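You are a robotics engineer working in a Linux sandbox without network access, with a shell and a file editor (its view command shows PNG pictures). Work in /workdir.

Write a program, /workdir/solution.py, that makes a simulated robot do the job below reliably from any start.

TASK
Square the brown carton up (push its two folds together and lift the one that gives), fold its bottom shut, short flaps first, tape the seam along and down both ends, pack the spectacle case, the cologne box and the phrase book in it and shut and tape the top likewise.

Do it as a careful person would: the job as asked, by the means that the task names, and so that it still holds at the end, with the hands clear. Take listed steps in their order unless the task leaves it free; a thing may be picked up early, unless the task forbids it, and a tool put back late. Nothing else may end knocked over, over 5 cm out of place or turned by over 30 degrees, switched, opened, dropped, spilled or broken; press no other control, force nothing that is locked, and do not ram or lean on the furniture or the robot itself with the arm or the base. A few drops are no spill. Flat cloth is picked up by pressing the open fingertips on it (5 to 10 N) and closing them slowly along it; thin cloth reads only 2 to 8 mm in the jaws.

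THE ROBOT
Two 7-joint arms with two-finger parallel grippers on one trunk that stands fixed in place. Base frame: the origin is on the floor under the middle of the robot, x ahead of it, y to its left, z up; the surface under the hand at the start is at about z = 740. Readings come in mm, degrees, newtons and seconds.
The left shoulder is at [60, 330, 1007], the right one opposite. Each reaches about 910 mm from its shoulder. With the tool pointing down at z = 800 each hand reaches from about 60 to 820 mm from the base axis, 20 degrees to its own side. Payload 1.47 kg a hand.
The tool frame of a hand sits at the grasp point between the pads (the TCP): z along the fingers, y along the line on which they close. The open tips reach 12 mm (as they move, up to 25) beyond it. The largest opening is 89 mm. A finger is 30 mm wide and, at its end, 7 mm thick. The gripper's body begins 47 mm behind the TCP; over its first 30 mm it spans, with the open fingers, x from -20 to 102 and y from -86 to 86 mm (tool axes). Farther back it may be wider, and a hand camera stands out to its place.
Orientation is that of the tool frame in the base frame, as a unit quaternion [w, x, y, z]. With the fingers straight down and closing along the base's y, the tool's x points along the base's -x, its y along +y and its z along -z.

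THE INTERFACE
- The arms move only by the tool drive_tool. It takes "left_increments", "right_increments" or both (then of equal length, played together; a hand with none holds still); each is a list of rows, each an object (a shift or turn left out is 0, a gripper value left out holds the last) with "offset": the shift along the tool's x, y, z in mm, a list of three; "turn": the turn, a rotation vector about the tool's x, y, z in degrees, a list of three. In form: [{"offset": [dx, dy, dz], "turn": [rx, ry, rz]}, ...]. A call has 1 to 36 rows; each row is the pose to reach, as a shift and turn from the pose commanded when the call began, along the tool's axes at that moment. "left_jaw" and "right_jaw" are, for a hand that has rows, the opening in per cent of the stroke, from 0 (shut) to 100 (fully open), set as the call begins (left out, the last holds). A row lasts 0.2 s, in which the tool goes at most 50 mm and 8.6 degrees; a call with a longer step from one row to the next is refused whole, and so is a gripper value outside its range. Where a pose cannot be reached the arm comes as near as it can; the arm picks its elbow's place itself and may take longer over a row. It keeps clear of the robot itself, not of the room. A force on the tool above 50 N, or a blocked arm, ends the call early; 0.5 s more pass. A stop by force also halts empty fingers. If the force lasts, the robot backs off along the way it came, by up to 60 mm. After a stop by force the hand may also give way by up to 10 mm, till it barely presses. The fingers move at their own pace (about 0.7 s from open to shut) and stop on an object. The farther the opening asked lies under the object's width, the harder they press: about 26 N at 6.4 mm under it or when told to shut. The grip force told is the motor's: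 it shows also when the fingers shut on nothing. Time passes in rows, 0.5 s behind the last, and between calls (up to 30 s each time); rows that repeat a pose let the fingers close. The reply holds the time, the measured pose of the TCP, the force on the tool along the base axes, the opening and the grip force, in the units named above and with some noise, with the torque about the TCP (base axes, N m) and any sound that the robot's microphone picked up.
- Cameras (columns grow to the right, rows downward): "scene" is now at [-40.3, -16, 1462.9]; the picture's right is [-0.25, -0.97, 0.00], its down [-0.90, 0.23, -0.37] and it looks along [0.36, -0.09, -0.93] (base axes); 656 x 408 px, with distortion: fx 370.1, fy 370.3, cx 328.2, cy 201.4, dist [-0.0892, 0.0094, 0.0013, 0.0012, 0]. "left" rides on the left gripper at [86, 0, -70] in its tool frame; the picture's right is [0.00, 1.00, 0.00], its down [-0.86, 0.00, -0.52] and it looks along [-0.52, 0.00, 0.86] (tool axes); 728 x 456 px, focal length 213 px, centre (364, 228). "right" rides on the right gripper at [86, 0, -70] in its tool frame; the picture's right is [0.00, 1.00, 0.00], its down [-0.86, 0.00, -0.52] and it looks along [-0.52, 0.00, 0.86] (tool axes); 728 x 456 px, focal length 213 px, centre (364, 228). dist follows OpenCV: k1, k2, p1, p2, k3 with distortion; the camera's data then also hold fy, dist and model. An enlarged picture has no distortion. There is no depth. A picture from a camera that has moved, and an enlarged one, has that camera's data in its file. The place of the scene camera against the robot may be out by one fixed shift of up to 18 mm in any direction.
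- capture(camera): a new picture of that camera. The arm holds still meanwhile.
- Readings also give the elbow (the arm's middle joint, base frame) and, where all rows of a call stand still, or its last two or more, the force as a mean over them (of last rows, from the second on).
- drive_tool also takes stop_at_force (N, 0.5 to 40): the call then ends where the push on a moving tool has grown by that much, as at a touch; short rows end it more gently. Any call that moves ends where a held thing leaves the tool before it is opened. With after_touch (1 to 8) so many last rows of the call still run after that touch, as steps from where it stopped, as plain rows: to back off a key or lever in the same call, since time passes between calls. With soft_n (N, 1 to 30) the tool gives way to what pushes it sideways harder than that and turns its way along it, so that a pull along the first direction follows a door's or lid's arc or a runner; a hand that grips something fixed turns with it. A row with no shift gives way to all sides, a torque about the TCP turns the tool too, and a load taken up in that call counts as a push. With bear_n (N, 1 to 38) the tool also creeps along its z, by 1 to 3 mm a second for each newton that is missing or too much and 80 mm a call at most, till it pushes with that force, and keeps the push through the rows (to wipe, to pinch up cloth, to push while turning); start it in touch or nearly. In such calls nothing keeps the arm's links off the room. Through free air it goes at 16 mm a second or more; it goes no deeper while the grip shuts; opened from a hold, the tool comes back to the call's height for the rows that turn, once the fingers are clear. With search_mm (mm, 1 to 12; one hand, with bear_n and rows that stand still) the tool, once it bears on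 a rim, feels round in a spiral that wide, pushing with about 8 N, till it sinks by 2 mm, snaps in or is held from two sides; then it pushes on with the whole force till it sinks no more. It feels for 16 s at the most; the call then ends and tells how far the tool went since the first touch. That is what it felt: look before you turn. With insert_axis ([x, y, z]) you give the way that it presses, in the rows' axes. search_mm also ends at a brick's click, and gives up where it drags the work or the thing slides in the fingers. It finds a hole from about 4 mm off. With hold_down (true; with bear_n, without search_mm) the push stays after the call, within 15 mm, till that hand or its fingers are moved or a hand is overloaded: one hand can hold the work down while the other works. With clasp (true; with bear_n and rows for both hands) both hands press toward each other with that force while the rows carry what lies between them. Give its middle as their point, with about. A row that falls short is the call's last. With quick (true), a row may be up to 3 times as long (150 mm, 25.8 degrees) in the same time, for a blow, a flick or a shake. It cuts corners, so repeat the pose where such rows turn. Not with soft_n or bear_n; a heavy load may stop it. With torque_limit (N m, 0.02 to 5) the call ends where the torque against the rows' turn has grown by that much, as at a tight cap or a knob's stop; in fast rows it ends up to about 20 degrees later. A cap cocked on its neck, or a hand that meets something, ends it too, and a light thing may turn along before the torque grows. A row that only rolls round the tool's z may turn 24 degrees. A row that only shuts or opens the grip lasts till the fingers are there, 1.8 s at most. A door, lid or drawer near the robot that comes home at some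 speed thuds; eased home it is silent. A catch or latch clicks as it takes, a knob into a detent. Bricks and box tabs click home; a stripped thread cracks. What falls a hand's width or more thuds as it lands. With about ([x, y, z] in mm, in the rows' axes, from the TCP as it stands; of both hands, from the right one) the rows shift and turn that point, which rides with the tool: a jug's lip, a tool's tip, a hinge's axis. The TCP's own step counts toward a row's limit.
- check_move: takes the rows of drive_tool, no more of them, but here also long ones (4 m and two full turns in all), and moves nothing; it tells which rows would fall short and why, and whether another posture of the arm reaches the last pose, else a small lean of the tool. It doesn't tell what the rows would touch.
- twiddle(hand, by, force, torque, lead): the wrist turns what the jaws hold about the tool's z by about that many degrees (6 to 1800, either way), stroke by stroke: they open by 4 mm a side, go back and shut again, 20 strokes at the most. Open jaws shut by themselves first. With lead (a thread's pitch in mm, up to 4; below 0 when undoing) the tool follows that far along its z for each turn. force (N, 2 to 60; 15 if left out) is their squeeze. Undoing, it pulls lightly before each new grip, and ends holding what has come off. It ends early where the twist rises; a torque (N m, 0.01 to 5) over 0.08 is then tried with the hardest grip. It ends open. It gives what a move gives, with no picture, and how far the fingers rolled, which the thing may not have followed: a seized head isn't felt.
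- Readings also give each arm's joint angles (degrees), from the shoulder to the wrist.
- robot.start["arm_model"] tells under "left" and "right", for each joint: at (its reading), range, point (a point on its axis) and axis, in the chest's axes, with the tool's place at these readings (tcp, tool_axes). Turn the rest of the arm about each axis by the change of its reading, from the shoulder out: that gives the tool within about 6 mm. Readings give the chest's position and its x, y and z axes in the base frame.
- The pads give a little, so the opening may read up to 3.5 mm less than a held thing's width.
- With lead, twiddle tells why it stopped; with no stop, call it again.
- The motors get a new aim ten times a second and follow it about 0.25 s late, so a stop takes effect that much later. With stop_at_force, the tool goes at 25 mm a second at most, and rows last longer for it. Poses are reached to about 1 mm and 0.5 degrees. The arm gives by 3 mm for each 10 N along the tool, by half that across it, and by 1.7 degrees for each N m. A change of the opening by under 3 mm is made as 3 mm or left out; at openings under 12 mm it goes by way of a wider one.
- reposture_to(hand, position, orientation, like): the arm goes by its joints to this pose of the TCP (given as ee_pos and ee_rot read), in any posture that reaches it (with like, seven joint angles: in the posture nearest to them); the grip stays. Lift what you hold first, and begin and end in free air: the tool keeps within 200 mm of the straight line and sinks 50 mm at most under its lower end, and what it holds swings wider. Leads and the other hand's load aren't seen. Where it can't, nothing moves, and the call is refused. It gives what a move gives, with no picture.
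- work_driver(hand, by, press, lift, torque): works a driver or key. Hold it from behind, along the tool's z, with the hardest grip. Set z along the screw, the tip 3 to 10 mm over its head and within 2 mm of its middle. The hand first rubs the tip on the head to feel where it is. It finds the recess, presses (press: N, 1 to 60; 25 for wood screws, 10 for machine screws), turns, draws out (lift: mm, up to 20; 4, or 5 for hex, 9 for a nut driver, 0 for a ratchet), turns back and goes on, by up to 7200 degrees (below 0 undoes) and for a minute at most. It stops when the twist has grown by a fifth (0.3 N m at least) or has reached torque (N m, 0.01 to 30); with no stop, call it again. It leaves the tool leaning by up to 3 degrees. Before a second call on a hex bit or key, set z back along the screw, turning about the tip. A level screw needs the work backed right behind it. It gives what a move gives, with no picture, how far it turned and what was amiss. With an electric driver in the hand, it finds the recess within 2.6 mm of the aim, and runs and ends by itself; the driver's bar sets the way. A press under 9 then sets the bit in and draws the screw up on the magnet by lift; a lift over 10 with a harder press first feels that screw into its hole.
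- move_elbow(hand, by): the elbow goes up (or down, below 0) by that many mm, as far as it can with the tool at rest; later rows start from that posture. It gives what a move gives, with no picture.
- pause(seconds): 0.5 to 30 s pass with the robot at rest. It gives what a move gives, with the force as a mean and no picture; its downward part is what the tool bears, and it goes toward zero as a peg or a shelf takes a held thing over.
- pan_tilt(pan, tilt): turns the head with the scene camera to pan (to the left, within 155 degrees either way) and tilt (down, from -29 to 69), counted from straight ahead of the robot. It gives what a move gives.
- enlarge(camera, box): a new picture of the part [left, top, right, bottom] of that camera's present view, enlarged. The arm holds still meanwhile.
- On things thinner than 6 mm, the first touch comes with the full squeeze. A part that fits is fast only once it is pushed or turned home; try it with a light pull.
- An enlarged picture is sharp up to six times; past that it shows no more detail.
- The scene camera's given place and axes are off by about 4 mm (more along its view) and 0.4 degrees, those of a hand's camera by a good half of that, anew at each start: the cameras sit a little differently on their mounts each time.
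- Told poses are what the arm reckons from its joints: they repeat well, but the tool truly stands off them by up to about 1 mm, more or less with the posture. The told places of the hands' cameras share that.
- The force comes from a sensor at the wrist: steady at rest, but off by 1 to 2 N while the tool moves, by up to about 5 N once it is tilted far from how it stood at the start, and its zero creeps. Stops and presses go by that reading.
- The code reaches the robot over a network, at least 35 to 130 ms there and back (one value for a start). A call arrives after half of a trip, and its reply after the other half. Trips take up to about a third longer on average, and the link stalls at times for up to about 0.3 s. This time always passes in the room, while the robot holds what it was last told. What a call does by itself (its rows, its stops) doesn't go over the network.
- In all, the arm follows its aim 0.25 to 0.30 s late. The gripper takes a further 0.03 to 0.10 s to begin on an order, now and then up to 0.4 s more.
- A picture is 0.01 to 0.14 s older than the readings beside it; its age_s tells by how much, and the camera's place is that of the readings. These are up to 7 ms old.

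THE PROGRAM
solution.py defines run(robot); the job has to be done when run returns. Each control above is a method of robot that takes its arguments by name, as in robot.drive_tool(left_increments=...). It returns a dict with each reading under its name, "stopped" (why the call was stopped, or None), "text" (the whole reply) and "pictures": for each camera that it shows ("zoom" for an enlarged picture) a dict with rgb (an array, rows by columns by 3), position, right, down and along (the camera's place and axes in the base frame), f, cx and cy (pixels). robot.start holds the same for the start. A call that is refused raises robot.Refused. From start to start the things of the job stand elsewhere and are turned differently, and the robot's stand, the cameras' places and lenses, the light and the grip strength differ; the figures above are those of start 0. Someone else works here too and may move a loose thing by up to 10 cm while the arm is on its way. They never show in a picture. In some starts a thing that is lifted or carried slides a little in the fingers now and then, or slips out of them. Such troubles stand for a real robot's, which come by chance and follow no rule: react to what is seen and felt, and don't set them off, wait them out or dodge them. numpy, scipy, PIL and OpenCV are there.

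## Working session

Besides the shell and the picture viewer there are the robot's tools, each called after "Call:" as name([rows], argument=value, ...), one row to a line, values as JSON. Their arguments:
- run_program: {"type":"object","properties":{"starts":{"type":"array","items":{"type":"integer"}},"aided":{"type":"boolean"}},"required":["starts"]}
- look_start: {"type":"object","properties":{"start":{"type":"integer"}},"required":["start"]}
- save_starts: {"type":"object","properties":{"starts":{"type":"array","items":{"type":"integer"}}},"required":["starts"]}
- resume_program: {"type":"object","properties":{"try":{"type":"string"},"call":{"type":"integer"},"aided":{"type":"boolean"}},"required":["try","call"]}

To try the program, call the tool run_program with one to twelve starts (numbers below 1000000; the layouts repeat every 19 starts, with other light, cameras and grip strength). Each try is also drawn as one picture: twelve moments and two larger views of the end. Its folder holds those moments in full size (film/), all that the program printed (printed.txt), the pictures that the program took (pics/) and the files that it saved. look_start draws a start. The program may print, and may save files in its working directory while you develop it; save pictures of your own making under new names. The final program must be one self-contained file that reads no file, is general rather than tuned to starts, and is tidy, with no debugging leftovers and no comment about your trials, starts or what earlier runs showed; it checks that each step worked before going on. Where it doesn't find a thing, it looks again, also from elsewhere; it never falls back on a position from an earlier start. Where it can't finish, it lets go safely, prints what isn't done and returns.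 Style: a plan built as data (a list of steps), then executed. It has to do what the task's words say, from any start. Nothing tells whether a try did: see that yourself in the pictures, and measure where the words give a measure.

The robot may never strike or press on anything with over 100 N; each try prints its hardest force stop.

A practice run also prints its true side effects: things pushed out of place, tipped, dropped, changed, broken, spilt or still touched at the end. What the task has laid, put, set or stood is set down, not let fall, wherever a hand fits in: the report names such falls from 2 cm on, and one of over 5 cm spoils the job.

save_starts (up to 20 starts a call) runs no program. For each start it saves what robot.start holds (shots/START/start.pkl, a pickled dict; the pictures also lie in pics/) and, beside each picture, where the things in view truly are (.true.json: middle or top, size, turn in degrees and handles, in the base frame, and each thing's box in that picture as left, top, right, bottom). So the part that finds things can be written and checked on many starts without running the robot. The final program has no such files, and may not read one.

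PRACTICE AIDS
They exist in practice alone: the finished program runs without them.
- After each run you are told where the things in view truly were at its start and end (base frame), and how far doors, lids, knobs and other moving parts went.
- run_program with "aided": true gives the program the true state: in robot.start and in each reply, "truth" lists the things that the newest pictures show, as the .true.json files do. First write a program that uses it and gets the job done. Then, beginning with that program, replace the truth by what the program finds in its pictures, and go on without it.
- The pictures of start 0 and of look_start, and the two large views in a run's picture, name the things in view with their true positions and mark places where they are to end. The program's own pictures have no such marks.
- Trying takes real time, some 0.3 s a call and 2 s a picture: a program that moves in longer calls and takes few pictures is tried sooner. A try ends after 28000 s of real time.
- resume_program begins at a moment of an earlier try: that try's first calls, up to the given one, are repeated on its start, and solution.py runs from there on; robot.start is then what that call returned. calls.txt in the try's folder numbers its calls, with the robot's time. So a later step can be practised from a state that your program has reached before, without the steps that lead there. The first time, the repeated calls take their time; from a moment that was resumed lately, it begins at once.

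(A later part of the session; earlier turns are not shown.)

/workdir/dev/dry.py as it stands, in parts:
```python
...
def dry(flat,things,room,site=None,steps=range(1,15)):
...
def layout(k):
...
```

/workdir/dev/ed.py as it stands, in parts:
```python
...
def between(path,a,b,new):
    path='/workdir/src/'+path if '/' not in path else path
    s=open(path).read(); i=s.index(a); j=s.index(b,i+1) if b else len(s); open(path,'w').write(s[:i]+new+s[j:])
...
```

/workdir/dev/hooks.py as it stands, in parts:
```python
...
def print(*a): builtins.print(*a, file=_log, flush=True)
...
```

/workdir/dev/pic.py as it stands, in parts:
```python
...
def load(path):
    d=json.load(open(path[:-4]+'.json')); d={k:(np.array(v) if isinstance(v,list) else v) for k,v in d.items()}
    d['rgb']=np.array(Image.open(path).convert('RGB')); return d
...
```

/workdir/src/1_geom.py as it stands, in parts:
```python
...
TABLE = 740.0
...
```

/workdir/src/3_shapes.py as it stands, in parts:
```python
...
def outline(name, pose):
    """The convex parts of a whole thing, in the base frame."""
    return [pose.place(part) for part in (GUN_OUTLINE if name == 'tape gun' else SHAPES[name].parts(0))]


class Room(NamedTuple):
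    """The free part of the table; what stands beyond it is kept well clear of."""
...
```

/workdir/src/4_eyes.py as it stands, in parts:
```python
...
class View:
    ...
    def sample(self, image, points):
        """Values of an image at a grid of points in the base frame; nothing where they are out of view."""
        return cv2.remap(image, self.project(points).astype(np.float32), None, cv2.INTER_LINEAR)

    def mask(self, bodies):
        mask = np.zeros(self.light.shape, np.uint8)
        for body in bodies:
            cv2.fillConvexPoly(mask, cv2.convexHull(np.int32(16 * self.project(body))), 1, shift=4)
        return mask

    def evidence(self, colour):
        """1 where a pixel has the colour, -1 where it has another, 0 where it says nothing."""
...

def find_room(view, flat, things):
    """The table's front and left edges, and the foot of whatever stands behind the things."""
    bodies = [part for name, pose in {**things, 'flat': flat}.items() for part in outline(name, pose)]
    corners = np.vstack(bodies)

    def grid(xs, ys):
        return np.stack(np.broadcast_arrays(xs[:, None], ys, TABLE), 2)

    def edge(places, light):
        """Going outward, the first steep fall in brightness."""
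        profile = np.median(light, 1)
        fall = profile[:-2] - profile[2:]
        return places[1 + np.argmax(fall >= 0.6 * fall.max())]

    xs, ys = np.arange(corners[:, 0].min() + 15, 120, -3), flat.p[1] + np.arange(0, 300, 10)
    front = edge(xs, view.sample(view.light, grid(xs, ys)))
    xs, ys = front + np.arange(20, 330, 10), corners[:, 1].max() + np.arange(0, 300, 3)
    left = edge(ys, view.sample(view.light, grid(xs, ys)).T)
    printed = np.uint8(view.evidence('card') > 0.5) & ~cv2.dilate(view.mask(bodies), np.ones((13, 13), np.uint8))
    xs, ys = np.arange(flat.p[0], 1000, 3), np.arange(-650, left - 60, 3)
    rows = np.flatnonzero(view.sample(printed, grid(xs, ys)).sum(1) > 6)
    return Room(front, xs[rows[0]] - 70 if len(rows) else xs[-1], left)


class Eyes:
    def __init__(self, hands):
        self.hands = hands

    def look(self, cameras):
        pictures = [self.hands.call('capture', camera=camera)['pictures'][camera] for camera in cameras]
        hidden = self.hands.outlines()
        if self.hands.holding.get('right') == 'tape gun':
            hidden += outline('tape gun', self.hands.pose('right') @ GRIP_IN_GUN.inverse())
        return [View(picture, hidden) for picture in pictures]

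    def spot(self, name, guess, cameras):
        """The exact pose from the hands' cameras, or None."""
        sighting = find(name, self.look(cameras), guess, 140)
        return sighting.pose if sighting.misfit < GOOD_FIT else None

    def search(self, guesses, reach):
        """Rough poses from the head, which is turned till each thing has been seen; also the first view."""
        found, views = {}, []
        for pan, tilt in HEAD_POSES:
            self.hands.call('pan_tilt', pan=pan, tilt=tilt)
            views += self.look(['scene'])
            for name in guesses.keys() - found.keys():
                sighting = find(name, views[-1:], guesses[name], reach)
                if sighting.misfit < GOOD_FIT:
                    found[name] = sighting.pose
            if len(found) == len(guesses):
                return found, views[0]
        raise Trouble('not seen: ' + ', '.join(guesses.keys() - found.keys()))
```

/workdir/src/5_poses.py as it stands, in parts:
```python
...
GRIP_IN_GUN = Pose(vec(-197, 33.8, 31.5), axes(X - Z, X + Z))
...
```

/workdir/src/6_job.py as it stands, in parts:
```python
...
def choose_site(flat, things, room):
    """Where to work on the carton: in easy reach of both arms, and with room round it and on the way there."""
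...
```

```bash
cd /workdir && cat dev/build dev/hooks.py dev/dry.py dev/offline.py dev/m dev/r dev/ed.py dev/x_ends.py dev/ends.py
```

```text
#!/usr/bin/env python3
"""build [final] [truth] [v|vv] [from=RUN:STEP] [to=STEP] [extra=file]"""
import sys,glob,json,pickle,os
os.chdir('/workdir'); A=dict((a.split('=')+[1])[:2] for a in sys.argv[1:])
parts=sorted(glob.glob('src/*.py'))
s=''.join(open(p).read() for p in parts)
if 'truth' in A: s+=open('dev/truth_eyes.py').read()
if 'final' not in A:
    s+=open('dev/hooks.py').read()
    if 'v' in A or 'vv' in A: s+='VERBOSE = %d\n'%(2 if 'vv' in A else 1)
    first,state,model=0,None,None
    if 'from' in A:
        run,first=map(int,A['from'].split(':')); d=glob.glob(f'runs/{run:03d}_*')[0]; state=json.load(open(f'{d}/state{first}.json'))
        st=pickle.load(open('shots/%d/start.pkl'%(int(d.split('start')[1])%19),'rb')); model={k:st[k] for k in('arm_model','chest position','chest axes')}
        print('resume',os.path.basename(d),state['n'])
    s+=f"resume({first}, {int(A.get('to',99))}, {state!r}, {model!r})\n"
    if 'extra' in A: s+=open(A['extra']).read()
open('solution.py','w').write(s); compile(s,'solution.py','exec')

# ======================= dev hooks
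import builtins, json, time, traceback, pickle
_log = open('log.txt', 'w'); np.set_printoptions(precision=1, suppress=True, linewidth=170)
def print(*a): builtins.print(*a, file=_log, flush=True)
_call = Hands.call; _truth = open('truth.jsonl', 'w'); Hands.n = 0; VERBOSE = False
def _state(t):
    t = {x['name'].replace('brown carton ', ''): x for x in t}; g = lambda n: str(int(t[n]['now'])) if n in t else '?'; W = ('left', 'right', 'front', 'back')
    c = t.get('brown carton')
    return f"wall {g('left wall')} {g('right wall')} B " + ' '.join(g(w + ' bottom flap') for w in W) + ' T ' + ' '.join(g(w + ' top flap') for w in W) + (f" {[int(v) for v in c['centre']]} {c['yaw']:.0f} {c['tilt']}" if c else '')
def _logged(self, name, **k):
    r = _call(self, name, **k); Hands.n += 1
    if name == 'capture': _caps[k['camera']] += 1; _T.update({t['name'].replace('brown carton ', ''): t for t in r.get('truth') or []})
    for l in r['text'].split('\n'):
        key = l.split(':')[0]
        if not (key.startswith(('left_', 'right_', 'chest', 'head p', 'time', 'taken', 'stops so far', 'hardest press')) or 'joints allow' in key or 'cy of its own' in l or 'as was asked' in l or l in ('heard: rip', 'heard: snap') or 'tool changed' in l) and l.strip(): print(f'   {Hands.n} >>', l[:170])
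    if r.get('truth') and name in ('capture', 'enlarge'): _truth.write(json.dumps({'n': Hands.n, 'time': r.get('time'), 'truth': r['truth']}) + '\n'); _truth.flush()
    if name == 'reposture_to': print(f"   {Hands.n} {k['hand'][0]} q", np.array(r[k['hand'] + '_joint angles']).astype(int), *(['like', np.array(k['like']).astype(int)] if np.abs(np.array(r[k['hand'] + '_joint angles']) - k['like']).max() > 10 else []), f'fault {Arm.last:.2f}')
    if VERBOSE and name == 'drive_tool':
        for h in SIDE:
            if h + '_increments' in k: print(f'   {Hands.n} {h[0]}', self.pose(h).p, 'F', self.force(h), 'w', self.opening(h), *([self.joints(h).astype(int)] if VERBOSE > 1 else []))
    return r
Hands.call = _logged
_plan = Hands.plan
def _plan2(self, *a):
    r = _plan(self, *a); Arm.last = r[0]; return r
Hands.plan = _plan2
_look = Eyes.look; _find = find; _T = {}; _looks = open('looks.jsonl', 'w'); _caps = dict.fromkeys(('left', 'right', 'scene'), 0)
def _look2(self, cams):
    _T.clear(); v = _look(self, cams); Eyes.last = {'shots': [[c, _caps[c]] for c in cams], 'holding': self.hands.holding, 'n': Hands.n, 'reply': {k: v for k, v in self.hands.reply.items() if k.endswith(('angles', 'width', 'ee_pos', 'ee_rot'))}}; return v
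Eyes.look = _look2
def _true(name, pose):
    t = _T; g = lambda n: np.array(t[n]['centre'])
    if name in ITEMS or name == 'tape gun':
        n = 'red tape gun' if name == 'tape gun' else name
        if n not in t: return None
        return (g(n) - pose.place(vec(-141.5, 50.2, 0) if name == 'tape gun' else 0 * Y))[:2], (t[n]['yaw'] - pose.yaw + 45) % 90 - 45
    if 'brown carton' not in t: return None
    dy = t['brown carton']['yaw'] + 90 - pose.yaw
    if name == 'flat': return (g('brown carton') - pose.place(70 * Y))[:2], dy
    for a, b in (('left wall', 'right wall'), ('brown carton', 'back wall')):
        if a in t and b in t: return ((g(a) + g(b)) / 2 - pose.p)[:2], dy
def find(name, views, guess, reach):
    s = _find(name, views, guess, reach); e = _true(name, s.pose); cams = ''.join(c[0] for c, _ in Eyes.last['shots'])
    print(f'   see {name} [{cams}] at', s.pose.p[:2], f'{s.pose.yaw:.1f} bend {s.bend:.0f} misfit {s.misfit:.2f} moved {guess.gap(s.pose)[0]:.0f}', *(['err', -e[0], f'{-e[1]:.1f}'] if e else []))
    _looks.write(json.dumps({**Eyes.last, 'shape': name, 'guess': [*guess.p[:2], guess.yaw], 'reach': reach, 'true': e and [*(s.pose.p[:2] + e[0]), s.pose.yaw + e[1]]}) + '\n'); _looks.flush()
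    return s
def peek(job, tag=''):
    r = job.hands.call('capture', camera='scene')
    if r.get('truth'): print('   peek', tag, _state(r['truth']), *(['FL', job.hands.force('left'), 'FR', job.hands.force('right')] if tag != '' else []))
def _save(job, i):
    json.dump({'n': Hands.n, 'things': {n: [*p.p[:2], p.yaw] for n, p in job.things.items()}, 'room': list(map(float, job.room)), **{k: [*getattr(job, k).p[:2], getattr(job, k).yaw] for k in ('carton', 'site', 'gun_home') if getattr(job, k) is not None}}, open(f'state{i}.json', 'w'))
def _wrap(i, title, step):
    def f(job, *a):
        print(f'== {i} {title} call {Hands.n} t {job.hands.reply["time"]:.0f}')
        _save(job, i)
        try: step(job, *a)
        except Trouble: print('   at', [f'{f.name}:{f.lineno}' for f in traceback.extract_tb(__import__('sys').exc_info()[2])][1:]); raise
        finally: peek(job)
        _save(job, i + 1)
        if i == 0: print('   site', job.site.p[:2], 'room', np.array(job.room))
    return f
PLAN = [(t, _wrap(i, t, s), *a) for i, (t, s, *a) in enumerate(PLAN)]
def resume(first, last, state, model):
    global PLAN
    PLAN = PLAN[first:last]; init = Job.__init__
    def f(self, robot):
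        robot.start = {**robot.start, **model} if state else robot.start
        if 'left_ee_pos' not in robot.start: robot.start = {**robot.start, **robot.pause(seconds=.5)}
        init(self, robot)
        if state:
            Hands.n = state['n']; self.things = {n: on_table(*v) for n, v in state['things'].items()}; self.room = Room(*state['room'])
            for k in ('carton', 'site', 'gun_home'): setattr(self, k, on_table(*state[k]))
    Job.__init__ = f
"""kinematic dry run of the whole job: dry(flat, things, room, site) -> faults per step"""
exec(open('/workdir/dev/offline.py').read())
def peek(*a): pass
class DryHands(Hands):
    def __init__(s):
        super().__init__(FakeRobot); s.reply=dict(START); s.log=[]
        for h in SIDE: set_joints(s,h,HOME[h])
    def plan(s,*a):
        r=super().plan(*a); s.last=r[0]; return r
    def call(s,name,**k):
        if name=='reposture_to': set_joints(s,k['hand'],k['like']); s.log.append(s.last)
        return {'stopped':None}
    def play(s,rows,openings=None,**o):
        for h,ps in rows.items():
            q=s.joints(h)[None]
            for p in ps[2::3]+ps[-1:]: q,m=s.arms[h].solve(q,p,3)
            set_joints(s,h,q[0]); s.aim[h]=ps[-1]
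    def press(s,*a,**k): pass
    def pose(s,h): return s.aim[h] if hasattr(s,'aim') and not getattr(s,'raw',0) else Hands.pose(s,h)
_sj=set_joints
def set_joints(h,hand,q): h.raw=1; _sj(h,hand,q); h.raw=0
class DryEyes:
    def spot(s,n,g,c): return g
def dry(flat,things,room,site=None,steps=range(1,15)):
    global require,print
    job=Job(FakeRobot); job.hands=DryHands(); job.eyes=DryEyes(); job.carton,job.things,job.room=flat,dict(things),room
    job.gun_home=things['tape gun']; job.site=site or choose_site(flat,things,room); out=[]
    import builtins; require=lambda *a:None; print=lambda *a:None
    for i in steps:
        t,f,*a=PLAN[i]; job.hands.log=[]; f(job,*a); out.append(round(float(max(job.hands.log or [0])),2))
    print=builtins.print
    return job.site.p[:2],out
def layout(k):
    T={t['name']:t for c in('scene','left','right') for t in json.load(open(f'/workdir/shots/{k}/pics/000_{c}.true.json'))['things']}
    st=pickle.load(open(f'/workdir/shots/{k}/start.pkl','rb')); h=fake_hands(st); V=[View(st['pictures'][c],h.outlines()) for c in('scene','left','right')]
    def thing(n):
        t=T.get({'flat':'brown carton','tape gun':'red tape gun'}.get(n,n))
        if t is None: return min((find(n,[v],on_table(450,-200),900) for v in V),key=lambda s:s.misfit).pose
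        if n=='flat': return on_table(*t['centre'][:2],t['yaw']+90)@Pose(-70*Y,np.eye(3))
        if n=='tape gun': return on_table(*t['centre'][:2],t['yaw'])@Pose(vec(141.5,-50.2,0),np.eye(3))
        return on_table(*t['centre'][:2],t['yaw']+(90 if t['size'][0]<t['size'][1] else 0))
    flat=thing('flat'); things={n:thing(n) for n in['tape gun',*ITEMS]}
    return flat,things,find_room(V[0],flat,things)
def explain(hands,ways,room,q):
    ways={h:[hands.arms[h].aloft(w[0])]+w for h,w in ways.items()}; rows=dict(zip(ways,fill_in(list(ways.values()),60,15))); L={}
    import builtins
    for h in ways:
        a=hands.arms[h]; j=np.array(q[h])[None]; J=[];M=[]
        for p in ways[h][:1]+rows[h]: j,m=a.solve(j,p,4); J.append(j[0]); M.append(m[0])
        J=np.array(J); lim=np.minimum(J-a.limits[:,0],a.limits[:,1]-J); S=L[h]=a.skeleton(J); arm=S[:,ELBOW:GRIPPER+2]; rc=(arm[...,2]-50-room.height(arm)); bc=S[:,WRIST]-S[:,0]; bc[:,2]=bc[:,2].clip(0); bc=np.linalg.norm(bc,axis=1)-140
        mast=np.linalg.norm(arm[...,None,:]-MAST,axis=3).min((1,2))-95; sw=a.skeleton(np.linspace(hands.joints(h),q[h],11)[1:-1]); hd=sw[:,WRIST:]
        builtins.print('    ',h[0],np.array(q[h]).astype(int),f'n{len(J)} lim {lim.min():.0f} j{lim.min(0).argmin()+1}@{lim.min(1).argmin()} short {max(M):.1f}@{np.argmax(M)} room {rc.min():.0f}@{rc.min(1).argmin()} col {bc.min():.0f}@{bc.argmin()} mast {mast.min():.0f} swing {(hd[...,2]-np.maximum(room.height(hd),TABLE+240)).min():.0f} {a.crowding(sw[None],room)[0]:.1f}')
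    if len(L)==2:
        g=np.linalg.norm(L['left'][:,2:,None]-L['right'][:,None,2:],axis=3); g[:,GRIPPER-1:,GRIPPER-1:]=999; t,i,k=np.unravel_index(g.argmin(),g.shape); builtins.print(f'     pair {g.min():.0f}@{t} L{i+2} R{k+2}')
EXPLAIN=99
_p=DryHands.plan
def _p2(s,ways,room,settled=()):
    r=_p(s,ways,room,settled)
    if r[0]>EXPLAIN and not settled:
        import builtins; builtins.print('   fault %.2f'%r[0]); explain(s,ways,room,r[1])
    return r
DryHands.plan=_p2
import glob,pickle,sys,json,time
exec(''.join(open(p).read() for p in sorted(glob.glob('/workdir/src/*.py'))))
sys.path.insert(0,'/workdir/dev')
from pic import load
from PIL import Image
np.set_printoptions(precision=1,suppress=True,linewidth=170)
START=pickle.load(open('/workdir/shots/0/start.pkl','rb'))
class FakeRobot: start=START
def fake_hands(reply=None):
    h=Hands(FakeRobot); h.reply={**START,**(reply or {})}; h.aim={k:h.pose(k) for k in SIDE}; return h
def set_joints(h,hand,q):
    p,R,_,_=h.arms[hand].forward(np.array(q,float)[None]); x,y,z,w=Rotation.from_matrix(R[0]).as_quat()
    h.reply={**h.reply,hand+'_joint angles':list(q),hand+'_ee_pos':p[0],hand+'_ee_rot':[w,x,y,z]}; h.aim[hand]=h.pose(hand)
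HOME={'left':vec(-42,-38,-5,123,-3,94,-46),'right':vec(6,-50,-30,121,-23,103,-19)}
def draw(view,rgb,name,s,colours=None):
    ev=view.evidence(colours or SHAPES[name].colour); im=np.stack([np.clip(-ev,0,1)*120+ev.clip(0,1)*255,ev.clip(0,1)*255,np.clip(-ev,0,1)*160],2)*.5+np.clip(view.light*1.3,0,255)[...,None]*.5
    im=im.astype(np.uint8).copy()
    if s is not None:
        m=view.mask([s.pose.place(p) for p in SHAPES[name].parts(s.bend)]); cv2.drawContours(im,cv2.findContours(m,cv2.RETR_LIST,cv2.CHAIN_APPROX_NONE)[0],-1,(0,255,255),1)
    return im
def tile(ims,cols,w,out='/tmp/s.png'):
    ims=[cv2.resize(i,(w,int(w*456/728)),interpolation=cv2.INTER_AREA) for i in ims]
    while len(ims)%cols: ims.append(ims[0]*0)
    Image.fromarray(np.vstack([np.hstack(ims[i:i+cols]) for i in range(0,len(ims),cols)])).save(out)
def hand_boxes(w):
    t=tip_reach(w); h=w/2; k=float(np.interp(w,[0,55,64,88.7],[52,75,78.5,86]))
    B=[]
    for s in(-1,1):
        B+=[(-15,15,*sorted((s*h,s*(h+7))),t-9,t),(-15,15,*sorted((s*h,s*(h+13))),t-43,t-9),(-20,20,*sorted((s*h*.7,s*(h+13+k)/2)),t-60,t-43),(-20,20,*sorted((s*20,s*k)),t-85,t-58)]
    return np.array(B+[(-38,38,-52,52,-110,-47),(-42,42,-42,42,-280,-110),(70,106,-15,15,-97,-65),(38,80,-10,10,-125,-95),(-57,-32,-17,17,-120,-80)],float)
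def hand_points(w):
    return np.vstack([np.stack(np.meshgrid(*[np.linspace(b[2*i],b[2*i+1],max(2,int((b[2*i+1]-b[2*i])/14)+1)) for i in range(3)]),-1).reshape(-1,3) for b in hand_boxes(w)])
def box_dist(P,B):
    c=(B[:,0::2]+B[:,1::2])/2; h=(B[:,1::2]-B[:,0::2])/2; d=np.abs(P[:,None]-c)-h
    return (np.linalg.norm(np.maximum(d,0),axis=2)+np.minimum(d.max(2),0)).min(1)
def hand_gap(a,wa,b,wb): return box_dist((b.inverse()@a).place(hand_points(wa)),hand_boxes(wb)).min()
#!/usr/bin/env python3
"""m FIRST [LAST] : short summary of runs"""
import sys,glob,re
a=int(sys.argv[1]); b=int(sys.argv[2]) if len(sys.argv)>2 else 9999
for d in sorted(glob.glob('/workdir/runs/*'),key=lambda d:int(d.split('/')[-1].split('_')[0])):
    n=int(d.split('/')[-1].split('_')[0])
    if not a<=n<=b: continue
    try: L=open(d+'/log.txt').read().split('\n')
    except FileNotFoundError: print(d,'no log'); continue
    print('#####',d.split('/')[-1]); step=''
    for l in L:
        if l.startswith('=='): step=l.split()[1]; continue
        m=re.search(r'merit (-?\w+)',l)
        if m:
            if float(m[1])<0: print(f' [{step}]',l.strip()[:120])
        elif l.strip().startswith('peek'):
            if "'cut'" in l: print(f' [{step}]',l.strip()[:40])
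        elif 'held thing left' in l and 'left hand' in l or 'heard: rip' in l or l.startswith(('width','sunk','Not done')): pass
        elif l.strip(): print(f' [{step}]',l.strip()[:170])
    print('  last:',[l for l in L if 'peek' in l][-1].strip()[:100] if any('peek' in l for l in L) else '', '| step',step)
#!/bin/bash
# r [cols w sel...] : log + sheet of newest run
cd /workdir; d=$(ls -d runs/* | tail -1); n=$(basename $d | cut -d_ -f1); date +%T; echo $d
f=$(find $d -name log.txt | head -1); cat $f | cut -c1-220
rm -f /tmp/s.png; [ $# -gt 0 ] && python3 2>/dev/null dev/pic.py $((10#$n)) "$@" >/dev/null
true
def sub(path,a,b,n=1):
    path='/workdir/src/'+path if '/' not in path else path
    s=open(path).read(); assert a in s,(path,a); open(path,'w').write(s.replace(a,b) if n==0 else s.replace(a,b,n))
def between(path,a,b,new):
    path='/workdir/src/'+path if '/' not in path else path
    s=open(path).read(); i=s.index(a); j=s.index(b,i+1) if b else len(s); open(path,'w').write(s[:i]+new+s[j:])
G,A,S,E,P,J='1_geom.py','2_arms.py','3_shapes.py','4_eyes.py','5_poses.py','6_job.py'
def _ends(job):
    hov = {h: fingertips(vec(0, 215 * s, 130), leaning(h, 5), STROKE) for h, s in SIDE.items()}
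    job.enter({h: [job.carton @ p] for h, p in hov.items()}, dict.fromkeys(SIDE, STROKE))
    for h in SIDE: job.hands.call('capture', camera=h); print('end pic', h, Hands.n)
PLAN = PLAN + [('look at ends', _ends)]
import sys,glob,json; sys.path.insert(0,'/workdir/dev')
from endview import *
d=sorted(glob.glob('/workdir/runs/*'))[-1] if len(sys.argv)<2 else glob.glob(f'/workdir/runs/{int(sys.argv[1]):03d}_*')[0]
t={x['name'].replace('brown carton ',''):x for l in open(d+'/truth.jsonl') for x in json.loads(l)['truth']}
c=(np.array(t['left wall']['centre'])+t['right wall']['centre'])/2; yaw=t['brown carton']['yaw']+90
L=load(sorted(glob.glob(d+'/pics/*_left.png'))[-1]); R=load(sorted(glob.glob(d+'/pics/*_right.png'))[-1])
a=np.hstack([endview(L,c[:2],yaw,1,c[2]+50),endview(R,c[:2],yaw,-1,c[2]+50)]); b=cv2.resize(np.hstack([L['rgb'],R['rgb']]),(a.shape[1],a.shape[1]*456//1456))
Image.fromarray(np.vstack([a,b])).save('/tmp/s.png')
```

```bash
cd /workdir && cat > /tmp/lay.py <<'E'
exec(open('/workdir/dev/dry.py').read())
L={}
for k in range(19):
    f,t,r=layout(k); s=choose_site(f,t,r); L[k]=(f,t,r)
    g=t['tape gun']; print(k,'flat',f.p[:2].astype(int),int(f.yaw),'gun',g.p[:2].astype(int),int(g.yaw),'grip',(g@GRIP_IN_GUN).p[:2].astype(int),[(p.p[:2].astype(int).tolist()) for n,p in t.items() if n!='tape gun'],np.array(r).astype(int),'site',s.p[:2])
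pickle.dump({k:([*f.p[:2],f.yaw],{n:[*p.p[:2],p.yaw] for n,p in t.items()},list(r)) for k,(f,t,r) in L.items()},open('/workdir/dev/layouts.pkl','wb'))
E
time python3 /tmp/lay.py
```

```text
0 flat [ 471 -217] 12 gun [ 587 -637] -13 grip [ 404 -557] [[381, 153], [289, 31], [539, 101]] [204 662 226] site [ 380. -270.]
1 flat [ 390 -110] 0 gun [ 612 -470] 9 grip [ 412 -471] [[370, 235], [584, 142], [579, 252]] [215 704 340] site [ 370. -170.]
2 flat [ 455 -318] -2 gun [ 723 -682] -5 grip [ 530 -631] [[412, 34], [402, -61], [602, 9]] [268 733 124] site [ 380. -340.]
3 flat [ 364 -226] -12 gun [ 594 -550] 15 grip [ 395 -569] [[364, 185], [506, 60], [618, 166]] [180 690 285] site [ 370. -230.]
4 flat [ 455 -321] 13 gun [ 626 -558] 34 grip [ 444 -640] [[382, 56], [426, -73], [561, -3]] [209 682 123] site [ 350. -330.]
5 flat [ 463 -231] -12 gun [ 557 -599] 10 grip [ 358 -601] [[456, 157], [421, 33], [576, 36]] [209 666 228] site [ 360. -270.]
6 flat [ 524 -270] 1 gun [ 680 -587] 36 grip [ 501 -675] [[407, 57], [552, 103], [676, -10]] [312 784 190] site [ 400. -250.]
7 flat [ 440 -253] 28 gun [ 657 -645] 1 grip [ 459 -615] [[301, 98], [316, -11], [562, 38]] [206 655 170] site [ 380. -300.]
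8 flat [ 393 -203] 9 gun [ 550 -507] 18 grip [ 353 -538] [[286, 146], [453, 92], [572, 122]] [206 608 231] site [ 380. -180.]
9 flat [ 427 -226] 15 gun [ 688 -528] 9 grip [ 488 -525] [[601, 173], [392, 52], [548, 58]] [176 777 240] site [ 370. -250.]
10 flat [ 471 -159] 13 gun [ 648 -621] -13 grip [ 465 -541] [[367, 142], [497, 94], [633, 129]] [249 677 269] site [ 380. -250.]
11 flat [ 559 -252] -13 gun [ 674 -584] 7 grip [ 475 -577] [[409, 49], [612, 78], [738, 97]] [311 714 178] site [ 390. -260.]
12 flat [ 472 -174] -19 gun [ 679 -441] 34 grip [ 497 -523] [[352, 152], [543, 79], [685, 155]] [248 750 278] site [ 360. -190.]
13 flat [ 517 -198] 3 gun [ 623 -531] -6 grip [ 431 -477] [[381, 82], [624, 48], [637, 174]] [263 711 261] site [ 410. -210.]
14 flat [ 496 -297] -9 gun [ 616 -597] 2 grip [ 418 -570] [[321, 55], [466, 5], [619, 68]] [253 714 187] site [ 390. -260.]
15 flat [ 567 -297] 10 gun [ 806 -538] 27 grip [ 616 -601] [[403, 137], [417, -11], [560, -1]] [317 740 233] site [ 400. -310.]
16 flat [ 466 -242] -12 gun [ 620 -443] 59 grip [ 491 -595] [[335, 131], [535, 173], [505, 34]] [205 660 233] site [ 360. -220.]
17 flat [ 503 -195] -19 gun [ 691 -616] -13 grip [ 507 -537] [[420, 186], [443, 87], [656, 189]] [320 748 275] site [ 400. -250.]
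18 flat [ 349 -232] 9 gun [ 663 -602] 10 grip [ 463 -606] [[340, 138], [351, 33], [655, 81]] [209 513 226] site [ 360. -260.]
real	0m16.074s
user	0m15.154s
sys	0m0.603s
```

```bash
cd /workdir && cat dev/survey_test.py dev/topview.py; ls runs | tail -12; python3 - <<'E'
import json
print(json.load(open('/workdir/shots/3/pics/000_scene.true.json')).keys())
for t in json.load(open('/workdir/shots/3/pics/000_scene.true.json'))['things']: print(t['name'], t.get('centre'), t.get('size'))
E
```

```text
exec(open('/workdir/dev/offline.py').read())
ims=[]
for d in sys.argv[1:]:
    st=int(d.split('start')[1]); p=load(sorted(glob.glob(d+'/pics/*scene.png'))[1]); v=View(p,[]); t0=time.time()
    T={t['name']:t for c in('scene','left','right') for t in json.load(open(f'shots/{st%19}/pics/000_{c}.true.json'))['things']}
    S={n:find(n,[v],on_table(450,-200),900) for n in['flat','tape gun',*ITEMS]}; out=[]
    for n,s in S.items():
        t=T.get({'flat':'brown carton','tape gun':'red tape gun'}.get(n,n)); c=s.pose.place({'flat':70*Y,'tape gun':vec(-141.5,50.2,0)}.get(n,0*Y))
        out.append(f"{n[:4]} {(c-t['centre'])[:2].astype(int)} {(s.pose.yaw-t['yaw']+45)%90-45:.0f} {s.misfit:.2f}" if t else n)
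    room=find_room(v,S['flat'].pose,{n:s.pose for n,s in S.items() if n!='flat'}); L=T.get('carton leaflet')
    print(st,' | '.join(out),np.array(room).astype(int),L and int(L['centre'][0]-95-210*abs(cos_sin(L['yaw'])[0])),'%.1f s'%(time.time()-t0))
    im=np.clip(cv2.undistort(p['rgb'],np.array([[p['f'],0,p['cx']],[0,p['fy'],p['cy']],Z]),p['dist'],None,np.array([[v.f,0,p['cx']],[0,v.f,p['cy']],Z]))*1.3,0,255).astype(np.uint8)
    for a,b in(((room.front,-800),(room.front,room.left)),((room.front,room.left),(room.back,room.left)),((room.back,room.left),(room.back,-800))):
        cv2.line(im,*[tuple(v.project(vec(*q,TABLE)).astype(int)) for q in(a,b)],(255,0,0),1)
    ims.append(im)
tile(ims,3,480)
import sys,json,numpy as np,cv2
sys.path.insert(0,'/workdir/dev')
from pic import *
def top(c,z=740,x=(100,1000),y=(-900,600),s=3.):
    xs=np.arange(x[1],x[0],-s); ys=np.arange(y[1],y[0],-s)
    P=np.stack(np.broadcast_arrays(xs[:,None],ys[None,:],z*1.),-1)
    uv=proj(c,P.reshape(-1,3)).reshape(*P.shape[:2],2).astype(np.float32)
    return cv2.remap(c['rgb'],uv[...,0],uv[...,1],cv2.INTER_LINEAR)
if __name__=='__main__':
    ims=[]
    for k in range(19):
        c=load(f'/workdir/shots/{k}/pics/000_scene.png'); im=top(c,s=3.4)
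        im=np.clip(im*(110/np.percentile(im,80)),0,255).astype(np.uint8).copy()
        px=lambda p:(int((600-p[1])/3.4),int((1000-p[0])/3.4))
        T={}
        for cam in('scene','left','right'):
            T.update({t['name']:t for t in json.load(open(f'/workdir/shots/{k}/pics/000_{cam}.true.json'))['things']})
        for n,t in T.items():
            if 'size' in t and 'centre' in t and n!='brown carton':
                a=np.radians(t['yaw']); R=np.array([[np.cos(a),-np.sin(a)],[np.sin(a),np.cos(a)]])
                P=np.array([[1,1],[1,-1],[-1,-1],[-1,1]])*t['size'][:2]/2@R.T+t['centre'][:2]
                cv2.polylines(im,[np.array([px(p) for p in P])],True,(0,255,255),1)
        for xx in (200,400,600,800):
            for yy in range(-800,601,200): cv2.circle(im,px((xx,yy)),1,(255,255,0) if yy else (255,0,0),-1)
        cv2.putText(im,str(k),(4,14),0,.5,(255,255,0),1); ims.append(im)
    ims.append(ims[0]*0)
    Image.fromarray(np.vstack([np.hstack(ims[i:i+4]) for i in range(0,20,4)])).save('/tmp/s.png')
037_start0
038_start0
039_start0
040_start0
041_start0
042_start0
043_start20
043_start21
043_start22
043_start25
043_start30
043_start32
dict_keys(['time_s', 'things'])
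brown carton [379.0, -158.0, 742.0] [210.0, 96.0, 4.0]
spectacle case [364.0, 185.0, 757.0] [150.0, 54.0, 34.0]
brown carton inside None [198.0, 128.0]
cologne box [506.0, 60.0, 758.0] [56.0, 100.0, 36.0]
phrase book [618.0, 166.0, 753.0] [58.0, 84.0, 26.0]
brown carton back top flap [433.0, -312.0, 751.0] None
brown carton back wall [351.0, -295.0, 751.0] None
brown carton front top flap [461.0, -175.0, 742.0] None
brown carton left top flap [464.0, -140.0, 748.0] None
brown carton left wall [386.0, -124.0, 748.0] None
brown carton back bottom flap [269.0, -279.0, 751.0] None
brown carton front bottom flap [296.0, -142.0, 742.0] None
brown carton left bottom flap [307.0, -108.0, 748.0] None
red tape gun [445.0, -539.0, 769.0] [307.0, 125.0, 58.0]
carton leaflet [765.0, -123.0, 873.0] [420.0, 193.0, 265.0]
grey paperback book [780.0, 420.0, 1055.0] [129.0, 198.0, 10.0]
```

```bash
cd /workdir/dev && cat > /tmp/e.py <<'E'
from ed import *
between(E,"def find_room","class Eyes",'''def find_room(view, flat, things):
    """The table's front and left edges, and the foot of whatever stands behind the things."""
    bodies = [part for name, pose in {**things, 'flat': flat}.items() for part in outline(name, pose)]
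    rightmost, leftmost = np.percentile(np.vstack(bodies)[:, 1], (0, 100))
    bare = np.uint8(view.trust > 0) & ~cv2.dilate(view.mask(bodies), np.ones((9, 9), np.uint8))

    def grid(xs, ys):
        return np.stack(np.broadcast_arrays(xs[:, None], ys, TABLE), 2)

    def edge(places, points):
        """Going outward, the first steep fall in brightness."""
        light = np.ma.array(view.sample(view.light, points), mask=view.sample(bare, points) == 0)
        fall = np.ma.median(light[:-2] - light[2:], 1).filled(0)
        return places[1 + np.argmax(fall >= 0.6 * fall.max())]

    xs = np.arange(flat.p[0], 120, -3)
    front = edge(xs, grid(xs, np.arange(rightmost, leftmost, 10)))
    ys = leftmost - 30 + np.arange(0, 300, 3)
    left = edge(ys, grid(front + np.arange(20, 330, 10), ys).swapaxes(0, 1))
    xs, ys = np.arange(flat.p[0], 1000, 3), np.arange(-650, left - 60, 3)
    printed = view.sample(bare & (view.evidence('card') > 0.5), grid(xs, ys))
    rows = np.flatnonzero(printed.sum(1) > 6)
    return Room(front, xs[rows[0]] - 70 if len(rows) else xs[-1], left)


''')
E
python3 /tmp/e.py 2>&1 || (cp /tmp/e.py ./_e.py && python3 _e.py; rm _e.py); cd /workdir; python3 /tmp/lay.py | cut -c1-30,130-; python3 dev/survey_test.py runs/043*
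```

```text
Traceback (most recent call last):
  File "/tmp/e.py", line 1, in <module>
    from ed import *
ModuleNotFoundError: No module named 'ed'
0 flat [ 471 -217] 12 gun [ 58
1 flat [ 390 -110] 0 gun [ 612
2 flat [ 455 -318] -2 gun [ 72
3 flat [ 364 -226] -12 gun [ 5
4 flat [ 455 -321] 13 gun [ 62
5 flat [ 463 -231] -12 gun [ 5
6 flat [ 524 -270] 1 gun [ 680
7 flat [ 440 -253] 28 gun [ 65
8 flat [ 393 -203] 9 gun [ 550
9 flat [ 427 -226] 15 gun [ 68
10 flat [ 471 -159] 13 gun [ 6
11 flat [ 559 -252] -13 gun [ 
12 flat [ 472 -174] -19 gun [ 
13 flat [ 517 -198] 3 gun [ 62
14 flat [ 496 -297] -9 gun [ 6
15 flat [ 567 -297] 10 gun [ 8
16 flat [ 466 -242] -12 gun [ 
17 flat [ 503 -195] -19 gun [ 
18 flat [ 349 -232] 9 gun [ 66
20 flat [10  2] -0 0.02 | tape [9 1] 1 0.03 | spec [11  4] 2 0.07 | colo [20  5] 1 0.02 | phra [12  5] 0 0.02 [210 662 330] 664 1.2 s
21 flat [-11   5] -1 0.02 | tape [-8  9] 2 0.05 | spec [-8  5] 1 0.04 | colo [-7  7] -2 0.02 | phra [-10   6] -1 0.02 [242 694 131] 682 1.4 s
22 flat [ 0 -5] 1 0.02 | tape [ 6 -8] 1 0.02 | spec [0 0] 2 0.05 | colo [4 0] 1 0.02 | phra [-2  0] 1 0.02 [250 675 275] 651 1.3 s
25 flat [-1 -1] -0 0.02 | tape [-1  0] 0 0.03 | spec [-2 -2] 0 0.07 | colo [1 1] 1 0.02 | phra [-8 -2] 1 0.02 [299 760 173] None 1.4 s
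30 flat [ 11 -13] 0 0.02 | tape gun | spec [ 9 -4] 0 0.03 | colo [18 -4] 4 0.02 | phra [11 -5] -1 0.06 [307 702 169] None 1.3 s
32 flat [0 0] 1 0.02 | tape [ 0 -3] 1 0.02 | spec [-3  5] -1 0.03 | colo [6 6] -1 0.02 | phra [0 7] 1 0.02 [245 664 283] 668 1.1 s
```

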